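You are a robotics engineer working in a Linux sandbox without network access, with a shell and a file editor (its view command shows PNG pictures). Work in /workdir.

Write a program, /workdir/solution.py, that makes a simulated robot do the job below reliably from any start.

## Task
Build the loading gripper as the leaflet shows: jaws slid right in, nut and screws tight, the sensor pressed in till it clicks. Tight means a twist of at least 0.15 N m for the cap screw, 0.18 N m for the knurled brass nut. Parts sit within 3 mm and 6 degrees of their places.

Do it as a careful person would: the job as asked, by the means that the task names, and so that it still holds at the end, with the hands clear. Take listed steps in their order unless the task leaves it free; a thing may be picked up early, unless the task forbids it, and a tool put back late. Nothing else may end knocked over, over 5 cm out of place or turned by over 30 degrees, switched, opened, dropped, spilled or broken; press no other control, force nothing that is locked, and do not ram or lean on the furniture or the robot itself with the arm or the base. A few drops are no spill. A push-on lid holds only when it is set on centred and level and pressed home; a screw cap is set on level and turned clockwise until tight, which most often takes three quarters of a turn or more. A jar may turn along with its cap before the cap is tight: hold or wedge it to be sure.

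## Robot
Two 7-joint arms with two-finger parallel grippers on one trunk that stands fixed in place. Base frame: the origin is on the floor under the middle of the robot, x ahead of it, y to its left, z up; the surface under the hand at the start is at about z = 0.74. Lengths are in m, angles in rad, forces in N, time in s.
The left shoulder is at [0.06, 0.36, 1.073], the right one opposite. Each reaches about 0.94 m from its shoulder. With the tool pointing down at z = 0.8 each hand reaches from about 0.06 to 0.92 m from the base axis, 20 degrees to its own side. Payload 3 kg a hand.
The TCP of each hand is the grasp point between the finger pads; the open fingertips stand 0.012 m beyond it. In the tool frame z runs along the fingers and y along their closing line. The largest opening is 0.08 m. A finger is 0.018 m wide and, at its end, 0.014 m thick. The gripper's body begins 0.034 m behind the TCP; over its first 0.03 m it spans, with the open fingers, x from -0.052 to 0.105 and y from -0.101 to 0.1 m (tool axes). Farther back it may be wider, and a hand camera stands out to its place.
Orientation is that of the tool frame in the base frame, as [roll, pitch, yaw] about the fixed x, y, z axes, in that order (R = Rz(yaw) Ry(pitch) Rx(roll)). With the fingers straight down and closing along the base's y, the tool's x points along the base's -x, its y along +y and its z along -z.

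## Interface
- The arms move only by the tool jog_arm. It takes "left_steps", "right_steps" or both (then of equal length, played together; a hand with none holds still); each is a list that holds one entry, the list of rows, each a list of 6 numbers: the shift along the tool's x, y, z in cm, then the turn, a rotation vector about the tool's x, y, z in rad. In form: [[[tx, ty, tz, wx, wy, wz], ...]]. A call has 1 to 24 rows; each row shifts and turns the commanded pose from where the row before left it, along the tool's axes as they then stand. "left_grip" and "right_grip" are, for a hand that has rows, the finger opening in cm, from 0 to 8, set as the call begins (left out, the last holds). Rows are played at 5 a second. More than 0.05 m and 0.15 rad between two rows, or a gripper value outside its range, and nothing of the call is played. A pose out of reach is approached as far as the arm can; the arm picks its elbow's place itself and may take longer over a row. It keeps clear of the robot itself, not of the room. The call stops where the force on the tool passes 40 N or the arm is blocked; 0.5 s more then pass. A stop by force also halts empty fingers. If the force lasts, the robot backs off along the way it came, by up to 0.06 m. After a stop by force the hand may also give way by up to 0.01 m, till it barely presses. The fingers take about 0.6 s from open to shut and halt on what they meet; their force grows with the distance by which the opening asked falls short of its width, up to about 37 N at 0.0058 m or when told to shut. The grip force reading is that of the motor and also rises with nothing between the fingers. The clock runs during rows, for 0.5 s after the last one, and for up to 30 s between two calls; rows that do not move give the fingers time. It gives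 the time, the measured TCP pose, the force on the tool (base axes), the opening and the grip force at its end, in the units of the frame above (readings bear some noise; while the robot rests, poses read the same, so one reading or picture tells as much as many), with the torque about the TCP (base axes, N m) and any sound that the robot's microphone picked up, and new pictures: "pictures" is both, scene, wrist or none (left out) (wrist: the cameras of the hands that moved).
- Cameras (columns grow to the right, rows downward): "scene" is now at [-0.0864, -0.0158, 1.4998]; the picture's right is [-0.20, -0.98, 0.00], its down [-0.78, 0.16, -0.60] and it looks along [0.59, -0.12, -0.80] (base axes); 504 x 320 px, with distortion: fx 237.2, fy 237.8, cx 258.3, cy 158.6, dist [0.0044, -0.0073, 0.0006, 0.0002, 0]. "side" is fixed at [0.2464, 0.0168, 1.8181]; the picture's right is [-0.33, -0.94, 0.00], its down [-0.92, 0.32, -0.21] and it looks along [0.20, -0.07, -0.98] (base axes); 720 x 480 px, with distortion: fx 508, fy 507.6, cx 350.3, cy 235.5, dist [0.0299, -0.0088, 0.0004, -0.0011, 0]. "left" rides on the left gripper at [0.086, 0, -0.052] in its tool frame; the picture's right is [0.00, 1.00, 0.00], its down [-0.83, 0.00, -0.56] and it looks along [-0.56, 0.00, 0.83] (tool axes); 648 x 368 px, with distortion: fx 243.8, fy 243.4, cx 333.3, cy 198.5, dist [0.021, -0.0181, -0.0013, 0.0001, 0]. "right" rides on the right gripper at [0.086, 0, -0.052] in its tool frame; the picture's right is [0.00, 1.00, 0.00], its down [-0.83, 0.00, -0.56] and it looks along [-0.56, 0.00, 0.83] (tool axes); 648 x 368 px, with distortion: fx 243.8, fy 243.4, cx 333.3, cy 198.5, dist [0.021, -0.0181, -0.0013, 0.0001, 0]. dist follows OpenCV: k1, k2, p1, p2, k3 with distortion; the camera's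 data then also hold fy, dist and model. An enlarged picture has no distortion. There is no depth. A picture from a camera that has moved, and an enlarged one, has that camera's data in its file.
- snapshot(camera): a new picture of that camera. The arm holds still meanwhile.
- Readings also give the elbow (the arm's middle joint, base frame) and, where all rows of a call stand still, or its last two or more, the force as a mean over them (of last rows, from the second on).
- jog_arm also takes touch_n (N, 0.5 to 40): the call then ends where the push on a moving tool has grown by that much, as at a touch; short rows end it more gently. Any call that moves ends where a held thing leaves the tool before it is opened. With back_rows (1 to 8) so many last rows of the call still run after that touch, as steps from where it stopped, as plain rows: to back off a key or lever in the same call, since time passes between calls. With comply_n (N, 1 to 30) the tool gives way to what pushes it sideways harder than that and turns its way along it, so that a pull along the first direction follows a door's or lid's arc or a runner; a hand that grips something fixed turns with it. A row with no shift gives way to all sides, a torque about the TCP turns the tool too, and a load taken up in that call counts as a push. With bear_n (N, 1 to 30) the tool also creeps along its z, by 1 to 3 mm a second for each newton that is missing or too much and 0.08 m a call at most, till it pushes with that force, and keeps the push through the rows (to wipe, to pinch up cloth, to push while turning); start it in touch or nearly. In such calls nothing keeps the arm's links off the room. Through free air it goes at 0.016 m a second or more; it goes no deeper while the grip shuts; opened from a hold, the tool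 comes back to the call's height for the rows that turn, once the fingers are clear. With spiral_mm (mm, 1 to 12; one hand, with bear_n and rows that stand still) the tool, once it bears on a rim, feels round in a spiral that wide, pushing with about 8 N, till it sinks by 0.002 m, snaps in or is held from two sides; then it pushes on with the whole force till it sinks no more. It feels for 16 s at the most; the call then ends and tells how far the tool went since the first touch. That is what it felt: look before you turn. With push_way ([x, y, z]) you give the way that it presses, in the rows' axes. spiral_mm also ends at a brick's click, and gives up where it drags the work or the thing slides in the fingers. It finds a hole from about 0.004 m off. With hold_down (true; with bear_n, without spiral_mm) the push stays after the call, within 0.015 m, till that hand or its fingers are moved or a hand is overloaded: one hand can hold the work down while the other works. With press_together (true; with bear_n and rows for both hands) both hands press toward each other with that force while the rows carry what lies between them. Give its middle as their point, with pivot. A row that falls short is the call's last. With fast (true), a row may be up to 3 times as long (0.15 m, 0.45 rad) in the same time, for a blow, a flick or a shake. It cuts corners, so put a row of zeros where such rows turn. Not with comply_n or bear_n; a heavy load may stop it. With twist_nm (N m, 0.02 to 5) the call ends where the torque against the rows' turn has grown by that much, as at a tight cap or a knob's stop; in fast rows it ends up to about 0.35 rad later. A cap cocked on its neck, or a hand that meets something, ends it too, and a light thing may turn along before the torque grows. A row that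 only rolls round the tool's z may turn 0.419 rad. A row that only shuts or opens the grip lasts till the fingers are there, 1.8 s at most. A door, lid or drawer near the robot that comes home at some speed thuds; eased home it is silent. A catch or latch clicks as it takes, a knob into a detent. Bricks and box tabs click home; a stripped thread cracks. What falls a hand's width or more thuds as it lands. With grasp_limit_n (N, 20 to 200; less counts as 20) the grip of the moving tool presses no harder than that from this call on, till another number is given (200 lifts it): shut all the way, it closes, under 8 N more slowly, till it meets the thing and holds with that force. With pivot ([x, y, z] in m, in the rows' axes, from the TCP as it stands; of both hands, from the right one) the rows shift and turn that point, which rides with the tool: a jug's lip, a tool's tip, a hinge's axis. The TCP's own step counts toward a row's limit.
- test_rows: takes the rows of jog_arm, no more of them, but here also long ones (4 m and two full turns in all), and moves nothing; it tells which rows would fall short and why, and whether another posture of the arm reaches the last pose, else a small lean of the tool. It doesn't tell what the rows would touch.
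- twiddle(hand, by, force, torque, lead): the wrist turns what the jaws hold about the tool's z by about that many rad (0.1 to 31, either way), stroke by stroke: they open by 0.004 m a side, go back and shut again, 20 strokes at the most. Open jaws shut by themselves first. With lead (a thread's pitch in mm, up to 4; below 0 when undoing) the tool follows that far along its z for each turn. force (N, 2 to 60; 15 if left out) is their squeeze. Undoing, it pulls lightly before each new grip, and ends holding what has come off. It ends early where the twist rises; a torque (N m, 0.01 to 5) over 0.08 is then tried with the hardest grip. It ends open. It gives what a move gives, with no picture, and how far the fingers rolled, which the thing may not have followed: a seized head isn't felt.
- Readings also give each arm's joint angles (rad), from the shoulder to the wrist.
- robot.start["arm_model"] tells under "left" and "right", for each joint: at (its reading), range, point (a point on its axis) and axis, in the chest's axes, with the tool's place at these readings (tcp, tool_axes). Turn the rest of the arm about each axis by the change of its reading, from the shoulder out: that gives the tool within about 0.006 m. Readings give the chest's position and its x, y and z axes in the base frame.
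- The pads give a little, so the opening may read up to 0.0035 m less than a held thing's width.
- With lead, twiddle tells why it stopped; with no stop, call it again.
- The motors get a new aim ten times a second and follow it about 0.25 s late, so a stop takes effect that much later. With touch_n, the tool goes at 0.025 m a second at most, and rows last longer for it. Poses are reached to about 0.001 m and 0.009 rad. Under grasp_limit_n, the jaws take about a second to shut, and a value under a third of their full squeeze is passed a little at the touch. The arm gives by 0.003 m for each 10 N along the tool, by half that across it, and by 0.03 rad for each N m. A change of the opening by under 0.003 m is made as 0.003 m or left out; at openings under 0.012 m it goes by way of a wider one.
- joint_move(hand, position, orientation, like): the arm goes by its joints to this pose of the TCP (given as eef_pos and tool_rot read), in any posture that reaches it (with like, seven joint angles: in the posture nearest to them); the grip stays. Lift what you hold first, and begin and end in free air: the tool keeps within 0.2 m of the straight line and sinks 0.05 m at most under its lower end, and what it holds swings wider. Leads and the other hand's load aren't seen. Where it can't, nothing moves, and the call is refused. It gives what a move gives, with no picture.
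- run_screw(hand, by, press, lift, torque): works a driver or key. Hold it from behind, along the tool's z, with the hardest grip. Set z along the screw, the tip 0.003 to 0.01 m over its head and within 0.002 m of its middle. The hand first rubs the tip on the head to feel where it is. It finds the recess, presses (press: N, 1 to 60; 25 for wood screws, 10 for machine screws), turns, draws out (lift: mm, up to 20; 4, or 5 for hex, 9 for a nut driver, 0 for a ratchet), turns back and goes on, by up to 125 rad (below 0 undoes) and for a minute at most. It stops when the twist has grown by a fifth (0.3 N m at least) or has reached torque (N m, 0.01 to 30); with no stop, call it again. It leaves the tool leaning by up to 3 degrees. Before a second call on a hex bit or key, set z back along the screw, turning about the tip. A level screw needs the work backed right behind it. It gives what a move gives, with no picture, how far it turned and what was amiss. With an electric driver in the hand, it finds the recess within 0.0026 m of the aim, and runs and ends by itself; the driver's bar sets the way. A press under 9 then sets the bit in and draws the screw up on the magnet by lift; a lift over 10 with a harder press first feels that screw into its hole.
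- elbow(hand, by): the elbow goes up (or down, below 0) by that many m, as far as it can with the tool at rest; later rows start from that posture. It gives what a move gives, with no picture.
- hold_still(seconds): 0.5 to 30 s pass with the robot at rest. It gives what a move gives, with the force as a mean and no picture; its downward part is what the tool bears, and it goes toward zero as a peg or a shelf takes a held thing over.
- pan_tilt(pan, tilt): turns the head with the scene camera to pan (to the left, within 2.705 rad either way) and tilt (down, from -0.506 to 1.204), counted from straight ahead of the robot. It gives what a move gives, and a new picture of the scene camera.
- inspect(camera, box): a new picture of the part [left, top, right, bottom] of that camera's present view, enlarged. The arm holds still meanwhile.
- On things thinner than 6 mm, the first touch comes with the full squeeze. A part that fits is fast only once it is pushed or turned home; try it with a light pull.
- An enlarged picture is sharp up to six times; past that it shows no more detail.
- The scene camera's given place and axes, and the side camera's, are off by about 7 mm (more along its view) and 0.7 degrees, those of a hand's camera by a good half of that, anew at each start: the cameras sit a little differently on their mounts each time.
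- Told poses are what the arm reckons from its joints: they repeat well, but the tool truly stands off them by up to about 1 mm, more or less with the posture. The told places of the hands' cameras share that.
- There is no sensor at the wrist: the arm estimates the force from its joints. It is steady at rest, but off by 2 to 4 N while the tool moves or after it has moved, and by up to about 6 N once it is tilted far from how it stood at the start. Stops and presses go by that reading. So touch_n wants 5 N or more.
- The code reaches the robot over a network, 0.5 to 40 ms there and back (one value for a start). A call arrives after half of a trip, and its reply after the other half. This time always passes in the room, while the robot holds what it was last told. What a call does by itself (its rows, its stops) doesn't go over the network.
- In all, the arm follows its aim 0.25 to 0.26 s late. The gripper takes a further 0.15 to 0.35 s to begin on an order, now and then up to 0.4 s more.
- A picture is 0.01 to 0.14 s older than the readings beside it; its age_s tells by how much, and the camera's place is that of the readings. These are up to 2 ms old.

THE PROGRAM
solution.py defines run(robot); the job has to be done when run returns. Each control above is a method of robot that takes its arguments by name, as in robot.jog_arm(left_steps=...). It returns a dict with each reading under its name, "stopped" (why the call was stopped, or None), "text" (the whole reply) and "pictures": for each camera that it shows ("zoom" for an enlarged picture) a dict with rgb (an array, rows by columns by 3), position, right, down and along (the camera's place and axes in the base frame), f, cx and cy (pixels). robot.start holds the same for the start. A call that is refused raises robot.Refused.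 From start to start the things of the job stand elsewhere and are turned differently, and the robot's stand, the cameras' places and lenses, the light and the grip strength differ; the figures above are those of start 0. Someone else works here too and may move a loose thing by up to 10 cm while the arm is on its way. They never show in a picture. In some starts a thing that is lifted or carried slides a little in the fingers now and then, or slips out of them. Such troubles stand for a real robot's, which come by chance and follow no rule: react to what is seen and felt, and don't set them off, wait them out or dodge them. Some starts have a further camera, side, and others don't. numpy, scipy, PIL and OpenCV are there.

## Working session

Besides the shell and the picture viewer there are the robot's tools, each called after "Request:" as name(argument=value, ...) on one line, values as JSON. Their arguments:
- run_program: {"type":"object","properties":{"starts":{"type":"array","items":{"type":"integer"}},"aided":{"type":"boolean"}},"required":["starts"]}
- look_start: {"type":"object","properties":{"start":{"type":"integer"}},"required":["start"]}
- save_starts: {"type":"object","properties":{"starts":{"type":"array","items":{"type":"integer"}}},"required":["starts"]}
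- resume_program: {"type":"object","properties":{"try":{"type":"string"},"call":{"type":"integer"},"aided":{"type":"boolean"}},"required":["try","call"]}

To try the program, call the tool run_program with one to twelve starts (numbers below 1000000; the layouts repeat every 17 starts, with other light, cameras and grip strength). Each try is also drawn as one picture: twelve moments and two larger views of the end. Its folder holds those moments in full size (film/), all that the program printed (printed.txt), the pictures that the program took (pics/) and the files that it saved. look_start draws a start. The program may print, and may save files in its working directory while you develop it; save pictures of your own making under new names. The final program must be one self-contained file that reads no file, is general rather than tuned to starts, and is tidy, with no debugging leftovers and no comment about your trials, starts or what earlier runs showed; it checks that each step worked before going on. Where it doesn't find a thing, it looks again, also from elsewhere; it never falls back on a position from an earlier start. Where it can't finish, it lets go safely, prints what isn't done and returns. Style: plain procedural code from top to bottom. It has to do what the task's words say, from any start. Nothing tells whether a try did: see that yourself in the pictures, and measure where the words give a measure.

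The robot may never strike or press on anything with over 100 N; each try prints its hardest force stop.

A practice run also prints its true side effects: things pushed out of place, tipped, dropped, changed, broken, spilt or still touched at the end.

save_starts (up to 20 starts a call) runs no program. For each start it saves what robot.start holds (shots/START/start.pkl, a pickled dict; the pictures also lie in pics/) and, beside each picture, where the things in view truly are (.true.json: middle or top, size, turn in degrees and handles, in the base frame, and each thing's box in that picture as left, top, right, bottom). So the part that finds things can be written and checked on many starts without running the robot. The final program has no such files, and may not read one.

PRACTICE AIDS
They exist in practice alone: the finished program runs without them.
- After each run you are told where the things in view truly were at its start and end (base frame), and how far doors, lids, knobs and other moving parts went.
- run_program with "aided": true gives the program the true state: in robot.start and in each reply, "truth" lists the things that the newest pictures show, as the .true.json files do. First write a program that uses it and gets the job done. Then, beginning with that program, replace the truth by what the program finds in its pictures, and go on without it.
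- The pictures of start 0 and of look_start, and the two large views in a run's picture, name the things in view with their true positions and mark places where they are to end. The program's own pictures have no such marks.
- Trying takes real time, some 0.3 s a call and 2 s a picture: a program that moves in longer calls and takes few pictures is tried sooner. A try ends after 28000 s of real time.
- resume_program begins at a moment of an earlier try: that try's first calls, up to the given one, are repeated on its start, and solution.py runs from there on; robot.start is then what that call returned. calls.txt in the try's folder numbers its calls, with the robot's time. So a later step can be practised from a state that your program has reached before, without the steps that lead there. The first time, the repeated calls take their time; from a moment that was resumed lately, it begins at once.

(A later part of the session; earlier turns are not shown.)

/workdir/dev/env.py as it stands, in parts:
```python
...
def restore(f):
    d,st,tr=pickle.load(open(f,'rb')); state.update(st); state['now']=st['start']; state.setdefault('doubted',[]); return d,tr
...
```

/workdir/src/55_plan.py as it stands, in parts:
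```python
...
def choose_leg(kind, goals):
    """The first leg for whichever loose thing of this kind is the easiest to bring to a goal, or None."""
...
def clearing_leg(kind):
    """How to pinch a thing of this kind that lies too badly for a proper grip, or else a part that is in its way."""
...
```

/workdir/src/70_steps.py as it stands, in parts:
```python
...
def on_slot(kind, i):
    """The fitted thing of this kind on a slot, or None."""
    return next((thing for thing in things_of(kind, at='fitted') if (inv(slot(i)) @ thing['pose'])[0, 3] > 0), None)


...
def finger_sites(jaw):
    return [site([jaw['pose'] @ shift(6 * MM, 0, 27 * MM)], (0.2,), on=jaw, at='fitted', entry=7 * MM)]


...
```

Request:
run_program(starts=[11,14,15,16,17,19,20,21])

```text
start 11: the program ran to its end; ended at 1483 s after 897 calls; force stops 0; side effects: none; picture: runs/041_start11/film.png
truly, at the start (base frame, m): base jaw middle [0.394, 0.006, 0.757], turned -101.0 degrees; gripper finger middle [0.55, 0.095, 0.765], turned 25.0 degrees; base jaw middle [0.409, 0.292, 0.757], turned -89.0 degrees; gripper finger middle [0.347, 0.267, 0.765], turned -56.0 degrees; base jaw middle [0.405, 0.207, 0.757], turned -85.0 degrees; gripper finger middle [0.541, 0.299, 0.765], turned 31.0 degrees; bronze ring middle [0.43, 0.388, 0.752], turned -77.0 degrees; blue buffer middle [0.471, 0.217, 0.747], turned 9.0 degrees; pusher star middle [0.331, 0.136, 0.747], turned 88.0 degrees; cap screw middle [0.55, -0.207, 0.745], turned 154.0 degrees; cap screw middle [0.311, -0.215, 0.745], turned 40.0 degrees; cap screw middle [0.402, -0.254, 0.745], turned 179.0 degrees; knurled brass nut middle [0.358, -0.355, 0.746], turned 75.0 degrees; green sensor middle [0.458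, -0.419, 0.749], turned -147.0 degrees; cross-handled hex key middle [0.594, -0.295, 0.798], turned -55.0 degrees; key stand middle [0.594, -0.295, 0.76], turned -55.0 degrees
truly, at the end (base frame, m): base jaw middle [0.531, -0.056, 0.813], turned -61.0 degrees; gripper finger middle [0.532, -0.058, 0.848], turned -61.0 degrees; base jaw middle [0.468, -0.02, 0.813], turned 179.0 degrees; gripper finger middle [0.466, -0.02, 0.848], turned 178.0 degrees; base jaw middle [0.531, 0.017, 0.813], turned 59.0 degrees; gripper finger middle [0.533, 0.019, 0.848], turned 60.0 degrees; bronze ring middle [0.51, -0.02, 0.808], turned -175.0 degrees; blue buffer middle [0.51, -0.02, 0.827], turned -23.0 degrees; pusher star middle [0.505, -0.011, 0.84], turned 27.0 degrees; cap screw middle [0.534, 0.022, 0.828], turned -76.0 degrees; cap screw middle [0.534, -0.061, 0.828], turned -146.0 degrees; cap screw middle [0.462, -0.02, 0.828], turned 68.0 degrees; knurled brass nut middle [0.51, -0.02, 0.853], turned 98.0 degrees; green sensor middle [0.459, 0.068, 0.801], turned -169.0 degrees; cross-handled hex key middle [0.595, -0.295, 0.798], turned -55.0 degrees; screw rack middle [0.46, -0.29, 0.754], turned -90.0 degrees
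The loading gripper is built.

start 14: the program ran to its end; ended at 1905 s after 1296 calls; force stops 0; side effects: none; picture: runs/041_start14/film.png
truly, at the start (base frame, m): base jaw middle [0.679, 0.237, 0.757], turned 152.0 degrees; gripper finger middle [0.703, 0.123, 0.765], turned 79.0 degrees; base jaw middle [0.64, 0.338, 0.757], turned -52.0 degrees; gripper finger middle [0.725, 0.181, 0.765], turned -2.0 degrees; base jaw middle [0.749, 0.345, 0.757], turned -51.0 degrees; gripper finger middle [0.447, 0.091, 0.765], turned -141.0 degrees; bronze ring middle [0.545, 0.219, 0.752], turned -79.0 degrees; blue buffer middle [0.438, 0.263, 0.747], turned 5.0 degrees; pusher star middle [0.454, -0.004, 0.747], turned 31.0 degrees; cap screw middle [0.599, -0.071, 0.745], turned -140.0 degrees; cap screw middle [0.406, -0.105, 0.745], turned 151.0 degrees; cap screw middle [0.495, -0.104, 0.745], turned -129.0 degrees; knurled brass nut middle [0.459, -0.197, 0.746], turned 48.0 degrees; green sensor middle [0.668, -0.307, 0.749], turned 35.0 degrees; cross-handled hex key middle [0.712, -0.098, 0.798], turned -57.0 degrees; screw rack middle [0.56, -0.19, 0.754], turned -90.0 degrees
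truly, at the end (base frame, m): base jaw middle [0.63, 0.044, 0.813], turned -60.0 degrees; gripper finger middle [0.631, 0.042, 0.848], turned -60.0 degrees; base jaw middle [0.631, 0.117, 0.813], turned 60.0 degrees; gripper finger middle [0.565, 0.08, 0.848], turned 180.0 degrees; base jaw middle [0.567, 0.08, 0.813], turned 179.0 degrees; gripper finger middle [0.632, 0.118, 0.848], turned 61.0 degrees; bronze ring middle [0.61, 0.08, 0.808], turned -102.0 degrees; blue buffer middle [0.61, 0.08, 0.827], turned -14.0 degrees; pusher star middle [0.606, 0.089, 0.84], turned 26.0 degrees; cap screw middle [0.633, 0.039, 0.835], turned -91.0 degrees; cap screw middle [0.634, 0.122, 0.835], turned 91.0 degrees; cap screw middle [0.561, 0.08, 0.835], turned 177.0 degrees; knurled brass nut middle [0.61, 0.08, 0.853], turned 91.0 degrees; green sensor middle [0.668, -0.307, 0.749], turned 35.0 degrees; plated sleeve middle [0.475, -0.61, 0.769], turned -16.0 degrees; plated sleeve middle [0.547, -0.61, 0.769], turned 95.0 degrees
Trouble: the jaw has slid in the fingers.
Trouble: the jaw slipped out of the right hand.
Trouble: the key slipped out of the right hand.
Trouble: a key is nowhere to be seen.
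Trouble: a key is nowhere to be seen.
Trouble: a key is nowhere to be seen.
Trouble: a key is nowhere to be seen.
Trouble: a key is nowhere to be seen.
Trouble: a key is nowhere to be seen.
Trouble: a key is nowhere to be seen.
Trouble: a key is nowhere to be seen.
Trouble: a key is nowhere to be seen.
Trouble: a key is nowhere to be seen.
Trouble: a key is nowhere to be seen.
Trouble: a key is nowhere to be seen.
Trouble: a key is nowhere to be seen.
Trouble: a key is nowhere to be seen.
Trouble: a key is nowhere to be seen.
Trouble: a key is nowhere to be seen.
Trouble: a key is nowhere to be seen.
Trouble: a key is nowhere to be seen.
Trouble: a key is nowhere to be seen.
Stopped at the screws: 20 goes have failed. Not done: the screws, the sensor, checking the jaws, putting the key back.

start 15: the program did not end by itself; ended at 623 s after 372 calls; force stops 0; side effects: none; picture: runs/041_start15/film.png
truly, at the start (base frame, m): base jaw middle [0.572, 0.258, 0.757], turned -153.0 degrees; gripper finger middle [0.682, 0.122, 0.765], turned 97.0 degrees; base jaw middle [0.388, 0.295, 0.757], turned 155.0 degrees; gripper finger middle [0.49, 0.181, 0.765], turned 138.0 degrees; base jaw middle [0.454, 0.455, 0.757], turned -10.0 degrees; gripper finger middle [0.615, 0.139, 0.765], turned -32.0 degrees; bronze ring middle [0.671, 0.261, 0.752], turned 127.0 degrees; blue buffer middle [0.522, 0.322, 0.747], turned -17.0 degrees; pusher star middle [0.42, 0.073, 0.747], turned 145.0 degrees; cap screw middle [0.637, -0.129, 0.745], turned -139.0 degrees; cap screw middle [0.404, -0.174, 0.745], turned 160.0 degrees; cap screw middle [0.563, -0.228, 0.746], turned 175.0 degrees; knurled brass nut middle [0.396, -0.284, 0.746],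 turned -59.0 degrees; green sensor middle [0.546, -0.369, 0.749], turned -162.0 degrees; cross-handled hex key middle [0.659, -0.22, 0.798], turned -75.0 degrees; key stand middle [0.659, -0.22, 0.76], turned -75.0 degrees
truly, at the end (base frame, m): base jaw middle [0.581, 0.066, 0.813], turned 60.0 degrees; gripper finger middle [0.682, 0.122, 0.765], turned 97.0 degrees; base jaw middle [0.581, -0.006, 0.813], turned -60.0 degrees; gripper finger middle [0.583, 0.068, 0.848], turned 60.0 degrees; base jaw middle [0.518, 0.03, 0.813], turned 180.0 degrees; gripper finger middle [0.516, 0.03, 0.848], turned 180.0 degrees; bronze ring middle [0.56, 0.03, 0.808], turned 75.0 degrees; blue buffer middle [0.56, 0.03, 0.827], turned -48.0 degrees; pusher star middle [0.555, 0.039, 0.84], turned 29.0 degrees; cap screw middle [0.637, -0.129, 0.745], turned -139.0 degrees; cap screw middle [0.404, -0.174, 0.745], turned 160.0 degrees; cap screw middle [0.563, -0.228, 0.746], turned 175.0 degrees; knurled brass nut middle [0.56, 0.03, 0.853], turned -17.0 degrees; green sensor middle [0.546, -0.369, 0.749], turned -162.0 degrees; cross-handled hex key middle [0.659, -0.22, 0.798], turned -75.0 degrees; leaflet middle [0.839, 0.03, 0.873], turned -90.0 degrees
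Trouble: the ring slipped out of the left hand.

start 16: the program ran to its end; ended at 1194 s after 790 calls; force stops 0; side effects: none; picture: runs/041_start16/film.png
truly, at the start (base frame, m): base jaw middle [0.406, 0.193, 0.757], turned -170.0 degrees; gripper finger middle [0.384, 0.413, 0.765], turned 119.0 degrees; base jaw middle [0.46, 0.289, 0.757], turned 178.0 degrees; gripper finger middle [0.564, 0.314, 0.765], turned -55.0 degrees; base jaw middle [0.48, 0.369, 0.757], turned 82.0 degrees; gripper finger middle [0.709, 0.323, 0.765], turned 16.0 degrees; bronze ring middle [0.482, 0.158, 0.752], turned 74.0 degrees; blue buffer middle [0.468, 0.102, 0.747], turned 62.0 degrees; pusher star middle [0.376, -0.053, 0.747], turned 157.0 degrees; cap screw middle [0.56, -0.159, 0.745], turned -105.0 degrees; cap screw middle [0.477, -0.109, 0.763], turned -79.0 degrees; cap screw middle [0.496, -0.286, 0.745], turned 135.0 degrees; knurled brass nut middle [0.482, -0.391, 0.746], turned 89.0 degrees; green sensor middle [0.647, -0.354, 0.749], turned 154.0 degrees; cross-handled hex key middle [0.639, -0.154, 0.798], turned -114.0 degrees; key stand middle [0.639, -0.154, 0.76], turned -114.0 degrees
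truly, at the end (base frame, m): base jaw middle [0.581, -0.006, 0.813], turned -60.0 degrees; gripper finger middle [0.516, 0.03, 0.848], turned 179.0 degrees; base jaw middle [0.518, 0.03, 0.813], turned 179.0 degrees; gripper finger middle [0.582, 0.068, 0.848], turned 60.0 degrees; base jaw middle [0.581, 0.066, 0.813], turned 60.0 degrees; gripper finger middle [0.582, -0.008, 0.848], turned -61.0 degrees; bronze ring middle [0.56, 0.03, 0.808], turned 105.0 degrees; blue buffer middle [0.56, 0.03, 0.827], turned -21.0 degrees; pusher star middle [0.555, 0.022, 0.84], turned 149.0 degrees; cap screw middle [0.584, -0.011, 0.828], turned 161.0 degrees; cap screw middle [0.584, 0.071, 0.828], turned 166.0 degrees; cap screw middle [0.512, 0.03, 0.828], turned 86.0 degrees; knurled brass nut middle [0.56, 0.03, 0.853], turned 136.0 degrees; green sensor middle [0.509, 0.118, 0.801], turned 147.0 degrees; plated sleeve middle [0.425, -0.66, 0.769], turned -16.0 degrees; plated sleeve middle [0.497, -0.66, 0.769], turned 95.0 degrees
The loading gripper is built.

start 17: the program ran to its end; ended at 1546 s after 982 calls; force stops 0; side effects: none; picture: runs/041_start17/film.png
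truly, at the start (base frame, m): base jaw middle [0.61, 0.056, 0.757], turned 103.0 degrees; gripper finger middle [0.346, 0.01, 0.765], turned -73.0 degrees; base jaw middle [0.527, 0.054, 0.757], turned 45.0 degrees; gripper finger middle [0.441, 0.242, 0.765], turned -120.0 degrees; base jaw middle [0.513, 0.163, 0.757], turned -36.0 degrees; gripper finger middle [0.522, 0.292, 0.765], turned -138.0 degrees; bronze ring middle [0.522, -0.184, 0.752], turned 47.0 degrees; blue buffer middle [0.384, 0.171, 0.747], turned -87.0 degrees; pusher star middle [0.42, -0.188, 0.747], turned -148.0 degrees; cap screw middle [0.588, -0.203, 0.745], turned 140.0 degrees; cap screw middle [0.414, -0.303, 0.745], turned 37.0 degrees; cap screw middle [0.562, -0.339, 0.745], turned 153.0 degrees; knurled brass nut middle [0.442, -0.463, 0.746], turned 117.0 degrees; green sensor middle [0.565, -0.5, 0.749], turned 10.0 degrees; cross-handled hex key middle [0.652, -0.345, 0.798], turned -83.0 degrees; screw rack middle [0.51, -0.34, 0.754], turned -90.0 degrees
truly, at the end (base frame, m): base jaw middle [0.518, -0.07, 0.813], turned 179.0 degrees; gripper finger middle [0.516, -0.07, 0.848], turned 179.0 degrees; base jaw middle [0.581, -0.106, 0.813], turned -61.0 degrees; gripper finger middle [0.582, -0.108, 0.848], turned -61.0 degrees; base jaw middle [0.581, -0.034, 0.813], turned 59.0 degrees; gripper finger middle [0.583, -0.032, 0.848], turned 60.0 degrees; bronze ring middle [0.56, -0.07, 0.808], turned 47.0 degrees; blue buffer middle [0.56, -0.07, 0.827], turned -119.0 degrees; pusher star middle [0.57, -0.071, 0.84], turned -92.0 degrees; cap screw middle [0.583, -0.111, 0.828], turned 171.0 degrees; cap screw middle [0.584, -0.029, 0.828], turned -37.0 degrees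; cap screw middle [0.512, -0.07, 0.828], turned 39.0 degrees; knurled brass nut middle [0.56, -0.07, 0.853], turned -178.0 degrees; green sensor middle [0.509, 0.018, 0.801], turned 154.0 degrees; screw rack middle [0.51, -0.34, 0.754], turned -90.0 degrees; cross-handled hex key middle [0.652, -0.345, 0.798], turned -82.0 degrees
Trouble: the key has slid in the fingers.
Trouble: the key has slid in the fingers.
The loading gripper is built.

start 19: the program ran to its end; ended at 1452 s after 927 calls; force stops 1, the hardest at 40 N; side effects: none; picture: runs/041_start19/film.png
truly, at the start (base frame, m): base jaw middle [0.441, 0.103, 0.757], turned -15.0 degrees; gripper finger middle [0.641, 0.115, 0.765], turned -172.0 degrees; base jaw middle [0.428, 0.168, 0.757], turned -25.0 degrees; gripper finger middle [0.425, 0.287, 0.765], turned -16.0 degrees; base jaw middle [0.548, 0.266, 0.757], turned -43.0 degrees; gripper finger middle [0.319, 0.264, 0.765], turned 126.0 degrees; bronze ring middle [0.295, 0.073, 0.752], turned -139.0 degrees; blue buffer middle [0.532, 0.122, 0.747], turned 102.0 degrees; pusher star middle [0.326, -0.278, 0.747], turned 58.0 degrees; cap screw middle [0.379, -0.053, 0.745], turned -105.0 degrees; cap screw middle [0.39, -0.121, 0.745], turned 19.0 degrees; cap screw middle [0.568, -0.284, 0.745], turned 99.0 degrees; knurled brass nut middle [0.405, -0.391, 0.746], turned 74.0 degrees; green sensor middle [0.46, -0.352, 0.771], turned -90.0 degrees; cross-handled hex key middle [0.633, -0.251, 0.798], turned -115.0 degrees; screw rack middle [0.46, -0.29, 0.754], turned -90.0 degrees
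truly, at the end (base frame, m): base jaw middle [0.468, -0.02, 0.813], turned 179.0 degrees; gripper finger middle [0.533, 0.019, 0.848], turned 58.0 degrees; base jaw middle [0.531, 0.017, 0.813], turned 59.0 degrees; gripper finger middle [0.466, -0.019, 0.848], turned -180.0 degrees; base jaw middle [0.531, -0.056, 0.813], turned -61.0 degrees; gripper finger middle [0.533, -0.058, 0.848], turned -61.0 degrees; bronze ring middle [0.51, -0.02, 0.808], turned 177.0 degrees; blue buffer middle [0.51, -0.02, 0.827], turned 116.0 degrees; pusher star middle [0.505, -0.029, 0.84], turned 152.0 degrees; cap screw middle [0.534, 0.022, 0.828], turned -68.0 degrees; cap screw middle [0.462, -0.02, 0.828], turned 114.0 degrees; cap screw middle [0.534, -0.061, 0.828], turned -155.0 degrees; knurled brass nut middle [0.51, -0.02, 0.853], turned 160.0 degrees; green sensor middle [0.459, 0.068, 0.801], turned -29.0 degrees; screw rack middle [0.46, -0.29, 0.754], turned -90.0 degrees; plated sleeve middle [0.375, -0.71, 0.769], turned -16.0 degrees
Trouble: the jaw slipped out of the left hand.
Trouble: the jaw has slid in the fingers.
Trouble: the jaw slipped out of the left hand.
Trouble: the nut slipped out of the right hand.
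Trouble: the nut has slid in the fingers.
Trouble: the screw has slid in the fingers.
The loading gripper is built.

start 20: the program ran to its end; ended at 1541 s after 953 calls; force stops 0; side effects: none; picture: runs/041_start20/film.png
truly, at the start (base frame, m): base jaw middle [0.641, 0.177, 0.757], turned -14.0 degrees; gripper finger middle [0.715, 0.382, 0.765], turned -167.0 degrees; base jaw middle [0.559, 0.26, 0.757], turned 139.0 degrees; gripper finger middle [0.485, 0.207, 0.765], turned -114.0 degrees; base jaw middle [0.713, 0.456, 0.757], turned -78.0 degrees; gripper finger middle [0.484, 0.412, 0.765], turned 161.0 degrees; bronze ring middle [0.586, 0.434, 0.752], turned 11.0 degrees; blue buffer middle [0.705, 0.208, 0.747], turned 62.0 degrees; pusher star middle [0.455, 0.095, 0.747], turned 0.0 degrees; cap screw middle [0.71, -0.098, 0.745], turned -106.0 degrees; cap screw middle [0.611, -0.043, 0.745], turned 132.0 degrees; cap screw middle [0.647, -0.183, 0.745], turned -136.0 degrees; knurled brass nut middle [0.498, -0.29, 0.746], turned -168.0 degrees; green sensor middle [0.67, -0.275, 0.749], turned -92.0 degrees; cross-handled hex key middle [0.735, -0.178, 0.798], turned -107.0 degrees; screw rack middle [0.56, -0.19, 0.754], turned -90.0 degrees
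truly, at the end (base frame, m): base jaw middle [0.631, 0.044, 0.813], turned -61.0 degrees; gripper finger middle [0.566, 0.08, 0.848], turned 178.0 degrees; base jaw middle [0.631, 0.116, 0.813], turned 60.0 degrees; gripper finger middle [0.631, 0.042, 0.848], turned -60.0 degrees; base jaw middle [0.568, 0.08, 0.813], turned 179.0 degrees; gripper finger middle [0.632, 0.118, 0.848], turned 60.0 degrees; bronze ring middle [0.61, 0.08, 0.808], turned -17.0 degrees; blue buffer middle [0.61, 0.08, 0.827], turned -8.0 degrees; pusher star middle [0.62, 0.08, 0.84], turned -92.0 degrees; cap screw middle [0.633, 0.039, 0.828], turned -153.0 degrees; cap screw middle [0.634, 0.122, 0.828], turned -9.0 degrees; cap screw middle [0.562, 0.08, 0.828], turned 56.0 degrees; knurled brass nut middle [0.61, 0.08, 0.853], turned -138.0 degrees; green sensor middle [0.559, 0.168, 0.801], turned 131.0 degrees; plated sleeve middle [0.475, -0.61, 0.769], turned -16.0 degrees; plated sleeve middle [0.547, -0.61, 0.769], turned 95.0 degrees
The loading gripper is built.

start 21: the program ran to its end; ended at 1233 s after 823 calls; force stops 0; side effects: none; picture: runs/041_start21/film.png
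truly, at the start (base frame, m): base jaw middle [0.384, 0.07, 0.757], turned -88.0 degrees; gripper finger middle [0.507, 0.298, 0.765], turned 8.0 degrees; base jaw middle [0.531, 0.108, 0.757], turned 159.0 degrees; gripper finger middle [0.588, 0.275, 0.765], turned 43.0 degrees; base jaw middle [0.444, 0.185, 0.757], turned 35.0 degrees; gripper finger middle [0.647, 0.041, 0.765], turned 8.0 degrees; bronze ring middle [0.339, -0.043, 0.752], turned -17.0 degrees; blue buffer middle [0.447, 0.103, 0.747], turned 119.0 degrees; pusher star middle [0.443, -0.163, 0.747], turned 49.0 degrees; cap screw middle [0.447, -0.256, 0.745], turned -163.0 degrees; cap screw middle [0.407, -0.265, 0.745], turned 176.0 degrees; cap screw middle [0.381, -0.331, 0.745], turned 145.0 degrees; knurled brass nut middle [0.508, -0.484, 0.746], turned -153.0 degrees; green sensor middle [0.591, -0.375, 0.749], turned -63.0 degrees; cross-handled hex key middle [0.605, -0.249, 0.798], turned -67.0 degrees; screw rack middle [0.51, -0.34, 0.754], turned -90.0 degrees
truly, at the end (base frame, m): base jaw middle [0.581, -0.033, 0.813], turned 59.0 degrees; gripper finger middle [0.516, -0.071, 0.848], turned 178.0 degrees; base jaw middle [0.581, -0.106, 0.813], turned -61.0 degrees; gripper finger middle [0.582, -0.031, 0.848], turned 59.0 degrees; base jaw middle [0.518, -0.07, 0.813], turned 179.0 degrees; gripper finger middle [0.582, -0.108, 0.848], turned -64.0 degrees; bronze ring middle [0.56, -0.07, 0.808], turned -1.0 degrees; blue buffer middle [0.56, -0.07, 0.827], turned 139.0 degrees; pusher star middle [0.57, -0.071, 0.84], turned -92.0 degrees; cap screw middle [0.584, -0.111, 0.828], turned -177.0 degrees; cap screw middle [0.512, -0.07, 0.828], turned 85.0 degrees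; cap screw middle [0.584, -0.028, 0.828], turned -74.0 degrees; knurled brass nut middle [0.56, -0.07, 0.853], turned -87.0 degrees; green sensor middle [0.509, 0.018, 0.801], turned 177.0 degrees; screw rack middle [0.51, -0.34, 0.754], turned -90.0 degrees; cross-handled hex key middle [0.605, -0.246, 0.799], turned -67.0 degrees
The loading gripper is built.
```

```bash
cd /workdir; tail -25 runs/041_start15/log.txt | cut -c1-200; cat runs/041_start15/printed.txt; tail -5 runs/041_start15/calls.txt; ls -la --time-style=full-iso runs/041_start15 | tail -22; free -m; echo; grep -n -B25 -A25 "key slipped" runs/041_start14/log.txt | cut -c1-260
```

```text
[567 c330]   creep [-0.375 -0.332 -0.06   3.357 -0.459 -1.483] [-0.9 -0.1  0.4] 
[568 c331]   grip 9.799999999999999 27.6 [-0.8 -0.3  0.6]
[574 c334] put down finger [0.421 0.17  0.753] [ 0.  0. -1.] [0.003 0.002 1.   ]
[579 c335]   creep [-0.204 -0.177 28.9   -1.592 -2.    -0.504] [-1.7  0.7  1.3] stopped in row 24 (left hand): the force on the tool changed
[580 c336]   creep [-0.511 -0.286 28.799 -0.408 -2.     0.495] [-1.4  0.5  1.5] stopped in row 4 (left hand): the force on the tool changed 
[589 c342] found finger [0.427 0.152 0.765] -57 0.89
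[589 c343] closer finger [-0.064  0.977 -0.436  3.512 -4.063  3.288] 0.82
[589 c343] plan finger right to fitted 0.84 [0.428 0.153 0.765] tilts [0, 0] grip [-21.5   0.   40. ]
[598 c348]   sight finger [ -1.101  -0.742  -1.005  -2.243   5.353 -13.621] 0.79
[600 c349]   arrive 0 [-0.044  0.352 -0.379 -2.473 -4.536  4.01 ]
[601 c351]   sight finger [ 0.672  0.313  0.797 -0.248 -3.696  0.583] 0.79
[602 c352]   arrive 0 [ 0.503 -0.178 -0.192 -2.727 -0.842  3.422]
[604 c353]   creep [ 0.004 -0.136  0.026 -2.727 -0.842  3.422] [-1.4 -0.2 -0.8] 
[605 c354]   creep [ 0.096  0.279  0.424 -2.727 -0.842  3.422] [-0.2 -0.2 -0.5] 
[606 c355]   grip 21.7 26.8 [-0.5  0.  -0.4]
[609 c358]   held [ 0.124  0.014 -0.364 -4.377 -3.502 -6.558] 0.78 21.7
[614 c361]   body [-0.355 -0.118 -0.356  0.    -0.     0.531] 0.91
[614 c362]   slider jaw [-0.031 -0.373 -0.07  -0.418  0.063 -4.291] 0.84
[614 c363]   held [-0.233  0.08   0.141 -1.796 21.91  -3.867] 0.79 21.7
[616 c364]   arrive 0 [ 0.164  0.038  0.2   -2.404 -1.695 -1.848]
[618 c365]   creep [-0.034  0.044  0.304 -2.403 -2.695 -1.841] [-1.3 -1.4 -2.2] 
[619 c366]   creep [-0.022  0.051  1.103 -2.403 -2.695 -1.841] [-1.4 -1.4 -2.3] 
[623 c371]   body [ 0.147 -0.164  0.072  0.    -0.    -0.832] 0.91
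[623 c372]   fitted finger [ 0.341 -0.116  0.475 -1.814 -3.594  0.484] 0.83
[623 c372] CHECKPOINT finger1
Trouble: the ring slipped out of the left hand.
368 621.1 s jog_arm
369 622.2 s jog_arm
370 623.2 s hold_still
371 623.2 s inspect
372 623.3 s inspect
-rw-r--r--  1 agent agent   727580 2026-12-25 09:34:25.780074323 +0000 s0327.pkl
-rw-r--r--  1 agent agent    41942 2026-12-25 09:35:02.342090713 +0000 s0343.jpg
-rw-r--r--  1 agent agent   727580 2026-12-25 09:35:02.343045843 +0000 s0343.pkl
-rw-r--r--  1 agent agent    63451 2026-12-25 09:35:11.330809298 +0000 s0348.jpg
-rw-r--r--  1 agent agent   727581 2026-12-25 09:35:11.331880388 +0000 s0348.pkl
-rw-r--r--  1 agent agent    66917 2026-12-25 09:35:15.235542785 +0000 s0351.jpg
-rw-r--r--  1 agent agent   727581 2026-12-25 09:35:15.236569905 +0000 s0351.pkl
-rw-r--r--  1 agent agent    73367 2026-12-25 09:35:25.052450830 +0000 s0358.jpg
-rw-r--r--  1 agent agent   727748 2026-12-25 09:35:25.053513340 +0000 s0358.pkl
-rw-r--r--  1 agent agent    70429 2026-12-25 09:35:33.233736942 +0000 s0362.jpg
-rw-r--r--  1 agent agent   727748 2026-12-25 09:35:33.234853072 +0000 s0362.pkl
-rw-r--r--  1 agent agent    82006 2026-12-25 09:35:34.644320713 +0000 s0363.jpg
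-rw-r--r--  1 agent agent   727748 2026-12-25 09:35:34.645947598 +0000 s0363.pkl
-rw-r--r--  1 agent agent    75438 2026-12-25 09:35:47.006095901 +0000 s0372.jpg
-rw-r--r--  1 agent agent   727581 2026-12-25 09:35:47.007114331 +0000 s0372.pkl
-rw-r--r--  1 agent agent   117641 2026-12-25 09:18:35.099951528 +0000 solution.py
-rw-r--r--  1 agent agent 14025608 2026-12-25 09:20:42.984288124 +0000 survey.pkl
-rw-r--r--  1 agent agent  3303215 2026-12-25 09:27:33.488354817 +0000 the_buffer.pkl
-rw-r--r--  1 agent agent  3303087 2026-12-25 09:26:47.603214902 +0000 the_jaws.pkl
-rw-r--r--  1 agent agent  3303322 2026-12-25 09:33:18.247017358 +0000 the_nut.pkl
-rw-r--r--  1 agent agent  3303248 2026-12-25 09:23:47.853928746 +0000 the_ring.pkl
-rw-r--r--  1 agent agent  3303981 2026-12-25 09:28:20.652304851 +0000 the_star.pkl
               total        used        free      shared  buff/cache   available
Mem:            3984         386        2669          13        1169        3597
Swap:              0           0           0

352-[887 c544]   arrive 0 [ 0.022 -0.587 -0.525 -1.112 -0.93   1.281]
353-[888 c546]   sight screw [-0.835 -0.419  0.101  1.195 -6.698 -0.201] 0.94
354-[888 c547]   arrive 0 [-0.473  0.014 -0.128 -0.695  4.769  2.414]
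355-[890 c548]   creep [ 0.068 -0.139 -0.071 -0.695  4.769  2.414] [-0.6  0.9  0.9] 
356-[891 c549]   creep [-0.287  0.191 -0.259 -0.695  4.769  2.414] [-1.2  0.7  1.6] 
357-[892 c550]   grip 12.0 27.2 [-1.2  0.8  1.8]
358-[896 c553]   held [ 0.811  0.089 -0.597 -0.328 27.576 -0.569] 0.96 12.0
359-[902 c557]   body [-0.353 -0.103  0.483 -0.    -0.     0.718] 0.91
360-[902 c558]   slider finger [-1.171 -0.002 -0.144  0.508  1.123 -3.117] 0.7
361-[902 c559]   held [ 0.204 -0.025  0.007 -0.129  1.134 -0.211] 0.95 12.0
362-[904 c560]   arrive 0 [ 0.475  0.031 -0.161 -2.052 -2.592  1.537]
363-[907 c561]   creep [-0.338 -0.258  0.426 -2.052 -2.592  1.537] [0.2 0.2 3.3] 
364-[908 c562]   creep [ 0.508 -0.426  0.083 -2.05  -0.592  1.536] [0.5 0.2 2. ] 
365-[912 c567]   body [ 0.102 -0.17  -0.184  0.    -0.     1.825] 0.92
366-[912 c568]   fitted screw [ 0.48   0.098 -0.282 -1.121 -2.022  0.   ] 0.98
367-[912 c568] CHECKPOINT screw2
368-[912 c568] plan key right to screw 0.32 [ 0.712 -0.098  0.799] tilts [0, 0] grip [ 0.   0.  98.4]
369-[920 c572]   sight key [-0.317  0.026 -1.085 -1.687 -2.006 -2.114] 0.87
370-[921 c573]   arrive 0 [-0.39   0.369  0.368 -2.306 -0.851 -1.1  ]
371-[922 c575]   sight key [ 0.52  -0.265  0.034 -0.136 -5.376 -3.758] 0.78
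372-[923 c576]   arrive 0 [-0.358 -0.104 -0.065  0.01  -6.225  2.658]
373-[924 c577]   creep [ 0.064  0.165  0.257 -2.175 -6.222  2.665] [-0.1 -0.8  3.8] 
374-[925 c578]   creep [-0.167 -0.218 -0.543  0.01  -6.225  2.658] [-0.2 -1.   3.9] 
375-[926 c579]   grip 17.8 27.7 [-0.1 -1.   3.7]
376-[928 c580] DROP jog_arm [712.  -98.  915.1] -57 lean 0.6 F [0.5 0.2 1.1] T [ 0.12  0.13 -0.02] w 0.0 20.7 ['stopped in row 7 (right hand): the held thing left the tool; the commanded pose is now the measured one']
377:[928 c580] TROUBLE the key slipped out of the right hand
378-[998 c628] TROUBLE a key is nowhere to be seen
379-[1046 c665] TROUBLE a key is nowhere to be seen
380-[1098 c702] TROUBLE a key is nowhere to be seen
381-[1148 c739] TROUBLE a key is nowhere to be seen
382-[1198 c776] TROUBLE a key is nowhere to be seen
383-[1250 c813] TROUBLE a key is nowhere to be seen
384-[1300 c850] TROUBLE a key is nowhere to be seen
385-[1350 c887] TROUBLE a key is nowhere to be seen
386-[1400 c924] TROUBLE a key is nowhere to be seen
387-[1451 c961] TROUBLE a key is nowhere to be seen
388-[1501 c998] TROUBLE a key is nowhere to be seen
389-[1552 c1035] TROUBLE a key is nowhere to be seen
390-[1602 c1072] TROUBLE a key is nowhere to be seen
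391-[1652 c1109] TROUBLE a key is nowhere to be seen
392-[1702 c1146] TROUBLE a key is nowhere to be seen
393-[1752 c1183] TROUBLE a key is nowhere to be seen
394-[1802 c1220] TROUBLE a key is nowhere to be seen
395-[1853 c1257] TROUBLE a key is nowhere to be seen
396-[1900 c1294] TROUBLE a key is nowhere to be seen
```

View /workdir/runs/041_start14/film.png

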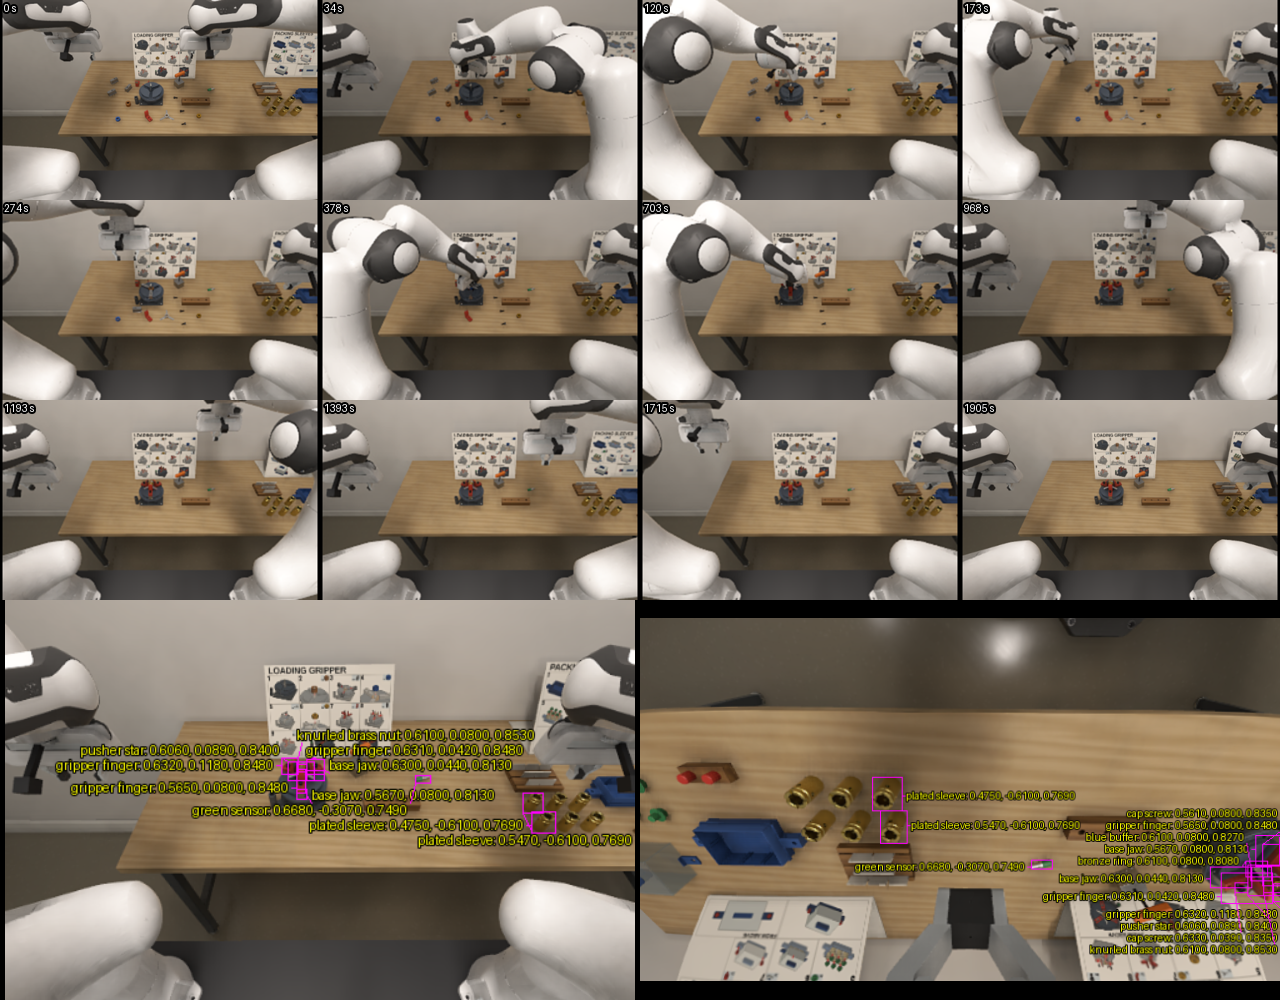

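```bash
cd /workdir; ls -la --time-style=full-iso runs/041_start15/*.pkl | grep -v " runs/041_start15/s0" ; dmesg 2>/dev/null | tail -5; cat /sys/fs/cgroup/memory.max /sys/fs/cgroup/memory.events 2>/dev/null; cat > dev/t18.py <<'E'
exec(open('/workdir/dev/env.py').read())
import resource
def rss(): return resource.getrusage(resource.RUSAGE_SELF).ru_maxrss//1024
print('loaded',rss())
restore(sys.argv[1]); print('restored',rss()); t=time.time()
leg=choose_leg('finger',finger_sites(on_slot('jaw',2))); print('choose',rss(),time.time()-t, leg is None)
if leg is None: leg=clearing_leg('finger'); print('clear',rss(),time.time()-t)
E
python3 dev/t18.py runs/041_start15/finger1.pkl; grep -n "clearing" runs/041_start15/log.txt
```

```text
-rw-r--r-- 1 agent agent  3174352 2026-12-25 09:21:46.768290455 +0000 runs/041_start15/finding_the_parts.pkl
-rw-r--r-- 1 agent agent  3303622 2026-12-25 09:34:02.004317328 +0000 runs/041_start15/finger0.pkl
-rw-r--r-- 1 agent agent  3303140 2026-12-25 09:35:47.008321165 +0000 runs/041_start15/finger1.pkl
-rw-r--r-- 1 agent agent  3303593 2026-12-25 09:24:53.752297289 +0000 runs/041_start15/jaw0.pkl
-rw-r--r-- 1 agent agent  3303855 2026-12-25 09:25:55.736326004 +0000 runs/041_start15/jaw1.pkl
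-rw-r--r-- 1 agent agent  3303087 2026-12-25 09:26:47.601723902 +0000 runs/041_start15/jaw2.pkl
-rw-r--r-- 1 agent agent  4019953 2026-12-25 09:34:58.785978745 +0000 runs/041_start15/look342.pkl
-rw-r--r-- 1 agent agent  4023832 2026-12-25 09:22:41.776292466 +0000 runs/041_start15/look64.pkl
-rw-r--r-- 1 agent agent  3303274 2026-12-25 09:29:22.762596434 +0000 runs/041_start15/nut_on.pkl
-rw-r--r-- 1 agent agent 14025608 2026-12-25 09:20:42.984288124 +0000 runs/041_start15/survey.pkl
-rw-r--r-- 1 agent agent  3303215 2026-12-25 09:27:33.488354817 +0000 runs/041_start15/the_buffer.pkl
-rw-r--r-- 1 agent agent  3303087 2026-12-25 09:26:47.603214902 +0000 runs/041_start15/the_jaws.pkl
-rw-r--r-- 1 agent agent  3303322 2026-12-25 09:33:18.247017358 +0000 runs/041_start15/the_nut.pkl
-rw-r--r-- 1 agent agent  3303248 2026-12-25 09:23:47.853928746 +0000 runs/041_start15/the_ring.pkl
-rw-r--r-- 1 agent agent  3303981 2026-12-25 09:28:20.652304851 +0000 runs/041_start15/the_star.pkl
loaded 98
restored 99
choose 132 0.22094392776489258 True
clearing finger left 1.18 1.19 [0.682 0.122 0.765] 0.012 10 2507
clear 1651 8.873780488967896
211:[548 c320] clearing finger left 1.3 1.31 [0.616 0.138 0.765] 0.016 0 6187
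```

```bash
cd /workdir; grep -h -A1 " DROP " runs/03[3-9]*/log.txt runs/04*/log.txt | cut -c1-235 | grep -v "^--"; grep -B8 " DROP " runs/041_start19/log.txt | cut -c1-200; grep -B6 -A6 STOP runs/041_start19/log.txt | grep -B6 -A8 "40 N" | cut -c1-220 | head -60
```

```text
[573 c342] DROP joint_move [675.5 204.  946.2] -174 lean 0.6 F [-1.  -5.8  2.9] T [ 0.39 -0.1  -0.18] w 0.0 26.6 ['heard: thud', 'stopped (left hand): the held thing left the tool; the commanded pose is now the measured one']
[573 c342] TROUBLE the finger slipped out of the left hand
[620 c367] DROP jog_arm [491.  222.1 847.8] 66 lean 0.6 F [-0.1  0.1 -0.7] T [-0.23 -0.04 -0.15] w 0.0 26.1 ['stopped in row 6 (left hand): the held thing left the tool; the commanded pose is now the measured one']
[620 c367] TROUBLE the finger slipped out of the left hand
[1342 c885] DROP joint_move [ 708.8 -102.8  931.2] -83 lean 1.0 F [ 1.  -1.7 -0.1] T [0.11 0.12 0.12] w 0.0 30.9 ['heard: thud', 'stopped (right hand): the held thing left the tool; the commanded pose is now the measured one']
[1342 c885] TROUBLE the key slipped out of the right hand
[258 c174] DROP joint_move [444.5  94.  921.5] -66 lean 0.6 F [ 0.4 -1.1  1.9] T [ 0.07 -0.1   0.03] w 0.0 25.5 ['stopped (right hand): the held thing left the tool; the commanded pose is now the measured one']
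[258 c174] TROUBLE the jaw slipped out of the right hand
[291 c196] DROP joint_move [406.8 146.7 929.8] -61 lean 0.5 F [ 0.1 -0.3 -0.1] T [ 0.08 -0.05  0.05] w 0.0 25.5 ['heard: thud', 'stopped (right hand): the held thing left the tool; the commanded pose is now the measured one']
[291 c196] TROUBLE the jaw slipped out of the right hand
[744 c428] DROP jog_arm [616.8 125.6 881. ] -161 lean 0.4 F [-1.1  0.  -0.2] T [ 0.   -0.37  0.05] w 0.0 22.5 ['stopped in row 8 (left hand): the held thing left the tool; the commanded pose is now the measured one']
[744 c428] TROUBLE the finger slipped out of the left hand
[955 c581] DROP jog_arm [ 392.1 -389.3  819.1] -29 lean 42.4 F [ 1.3 -0.7  2.4] T [ 0.27 -0.29 -0.45] w 0.0 22.8 ['stopped in row 6 (left hand): the held thing left the tool; the commanded pose is now the measured one']
[955 c581] TROUBLE the screw slipped out of the left hand
[1100 c684] DROP jog_arm [ 615.  -138.3  892.7] 172 lean 10.1 F [-0.6 -0.2  0.2] T [ 0.12 -0.04  0.  ] w 0.0 25.6 ['stopped in row 10 (right hand): the held thing left the tool; the commanded pose is now the measured one']
[1100 c684] TROUBLE the screw slipped out of the right hand
[107 c60] DROP jog_arm [486.2 -92.1 886. ] 80 lean 15.0 F [ 0.5 -2.3 -1. ] T [ 0.3  -0.04  0.01] w 0.0 30.6 ['stopped in row 9 (left hand): the held thing left the tool; the commanded pose is now the measured one']
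[107 c60] TROUBLE the ring slipped out of the left hand
[267 c188] DROP joint_move [503.7 159.1 933.1] -90 lean 0.5 F [-0.2 -0.9  1. ] T [ 0.12  0.06 -0.16] w 0.0 21.4 ['heard: thud', 'stopped (right hand): the held thing left the tool; the commanded pose is now the measured one']
[267 c188] TROUBLE the jaw slipped out of the right hand
[928 c580] DROP jog_arm [712.  -98.  915.1] -57 lean 0.6 F [0.5 0.2 1.1] T [ 0.12  0.13 -0.02] w 0.0 20.7 ['stopped in row 7 (right hand): the held thing left the tool; the commanded pose is now the measured one']
[928 c580] TROUBLE the key slipped out of the right hand
[106 c60] DROP jog_arm [670.3 262.9 863.3] 137 lean 15.5 F [-0.6  0.9 -0.6] T [-0.09  0.04 -0.43] w 0.0 21.4 ['stopped in row 8 (left hand): the held thing left the tool; the commanded pose is now the measured one']
[106 c60] TROUBLE the ring slipped out of the left hand
[141 c88] DROP jog_arm [547.2 267.2 929.4] 138 lean 0.2 F [ 0.3 -0.3  0.4] T [ 0.17 -0.02  0.  ] w 0.0 25.7 ['heard: thud', 'stopped in row 11 (left hand): the held thing left the tool; the commanded pose is now the measured one']
[141 c88] TROUBLE the jaw slipped out of the left hand
[304 c196] DROP jog_arm [451.5 171.8 816.2] 97 lean 0.4 F [-0.1  0.1 -0.6] T [ 0.09 -0.11  0.02] w 0.0 25.7 ['stopped in row 5 (left hand): the held thing left the tool; the commanded pose is now the measured one']
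[304 c196] TROUBLE the jaw slipped out of the left hand
[456 c301] DROP jog_arm [ 405.5 -391.   903.3] 0 lean 0.5 F [-0.9  0.4  0.5] T [-0.18 -0.01 -0.21] w 0.0 26.2 ['heard: thud', 'stopped in row 10 (right hand): the held thing left the tool; the commanded pose is now the measured one']
[456 c301] TROUBLE the nut slipped out of the right hand
[125 c76] plan jaw left to fitted 0.45 [0.551 0.267 0.757] tilts [0, 0] grip [ 0.  0. 28.]
[130 c80]   sight jaw [-2.566 -2.015 -0.291  6.15  -1.929 -2.806] 0.82
[132 c81]   arrive 0 [ 0.154 -0.31   0.498 -2.42  -5.648  2.579]
[133 c83]   sight jaw [ 0.213 -0.008 -0.098 -2.999 -0.078 -1.468] 0.89
[134 c84]   arrive 0 [-0.064 -0.093  0.395  0.575 -5.72   4.055]
[136 c85]   creep [-0.272 -0.173  0.347  0.575 -5.72   4.055] [0.7 0.1 1.3] 
[137 c86]   creep [ 0.01  -0.16   0.548  0.575 -5.72   4.055] [0.7 0.3 1.2] 
[138 c87]   grip 17.9 33.1 [0.5 0.2 1.3]
[141 c88] DROP jog_arm [547.2 267.2 929.4] 138 lean 0.2 F [ 0.3 -0.3  0.4] T [ 0.17 -0.02  0.  ] w 0.0 25.7 ['heard: thud', 'stopped in row 11 (left hand): the held thing left the tool; the commanded 
--
[277 c184] plan jaw left to fitted 0.26 [0.452 0.171 0.757] tilts [0, 0] grip [ 0.  0. 28.]
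[296 c188]   sight jaw [-0.36  -0.    -0.101  6.402 -2.341  1.667] 0.86
[298 c189]   arrive 0 [-0.333 -0.295  0.204 -2.405 -3.387 -2.149]
[299 c191]   sight jaw [-0.663 -0.126  0.54  -4.984  7.49   0.627] 0.85
[300 c192]   arrive 0 [ 0.384  0.049  1.067  2.588  4.097 -2.777]
[301 c193]   creep [-0.225  0.076  0.101  2.588  4.097 -2.777] [-0.4  0.4  0.6] 
[302 c194]   creep [-0.312 -0.036  0.301  2.588  4.097 -2.777] [-0.4  0.   0.1] 
[303 c195]   grip 17.9 33.4 [-0.6  0.6 -0.4]
[304 c196] DROP jog_arm [451.5 171.8 816.2] 97 lean 0.4 F [-0.1  0.1 -0.6] T [ 0.09 -0.11  0.02] w 0.0 25.7 ['stopped in row 5 (left hand): the held thing left the tool; the commanded pose is now the 
--
[441 c289] plan nut right to fitted 1.54 [ 0.407 -0.391  0.746] tilts [0, 0] grip [ 0.   0.  13.5]
[447 c293]   sight nut [-0.047  0.464 -0.015 -1.271 -0.775  0.   ] 0.97
[449 c294]   arrive 0 [-0.129  0.069 -0.085 -0.701  0.628  2.312]
[450 c296]   sight nut [-0.306 -0.503  0.607 -0.689 -4.066  0.   ] 0.96
[451 c297]   arrive 0 [-0.292  0.458  0.709  0.605  4.691  2.315]
[452 c298]   creep [ 0.305  0.157  0.234 -0.409 -2.31   3.3  ] [-0.4  1.8  1.2] 
[453 c299]   creep [ 0.404  0.157  0.434 -0.409 -2.31   3.3  ] [-0.5  1.9  1.3] 
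[454 c300]   grip 24.5 32.8 [-0.8  1.9  1.5]
[456 c301] DROP jog_arm [ 405.5 -391.   903.3] 0 lean 0.5 F [-0.9  0.4  0.5] T [-0.18 -0.01 -0.21] w 0.0 26.2 ['heard: thud', 'stopped in row 10 (right hand): the held thing left the tool; the command
[1418 c896]   creep [-0.522  0.104  0.077 -1.099  0.668  0.755] [0.4 0.3 0.2] 
[1422 c901]   body [ 0.475 -0.003 -0.043 -0.    -0.    -0.223] 0.97
[1422 c902]   fitted sensor [-0.052 -0.039 -0.487 -0.579 -4.955 -0.   ] 0.91
[1422 c902] CHECKPOINT sensor in
[1424 c905]   body [-0.623 -0.451  0.642 -0.     0.    -0.027] 0.98
[1426 c906]   arrive 0 [-0.029 -0.47   0.532 -1.587 -3.007  3.589]
[1430 c907] STOP jog_arm stopped in row 19 (right hand): the force on the tool passed its limit at 40 N (the readings are from after the stop); the commanded pose is now the measured one
[1430 c907] HEARD ['heard: snap']
[1430 c907]   press [460.   68.9 837.6] -89 lean 0.2 F [0.1 0.7 1.7] T [-0.19  0.06 -0.08] w 0.0 25.3 ['heard: snap', 'stops so far: 1, the hardest at 40 N', 'stopped in row 19 (right hand): the force on the tool passed 
[1434 c911]   body [ 0.445  0.186  0.024 -0.    -0.     0.037] 0.95
[1434 c912]   fitted sensor [-0.107  0.118 -0.141 -6.638 -2.61   0.   ] 0.93
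[1434 c912] CHECKPOINT the sensor
[1439 c915]   body [-0.001 -0.161 -0.293 -0.    -0.    -0.946] 0.83
```

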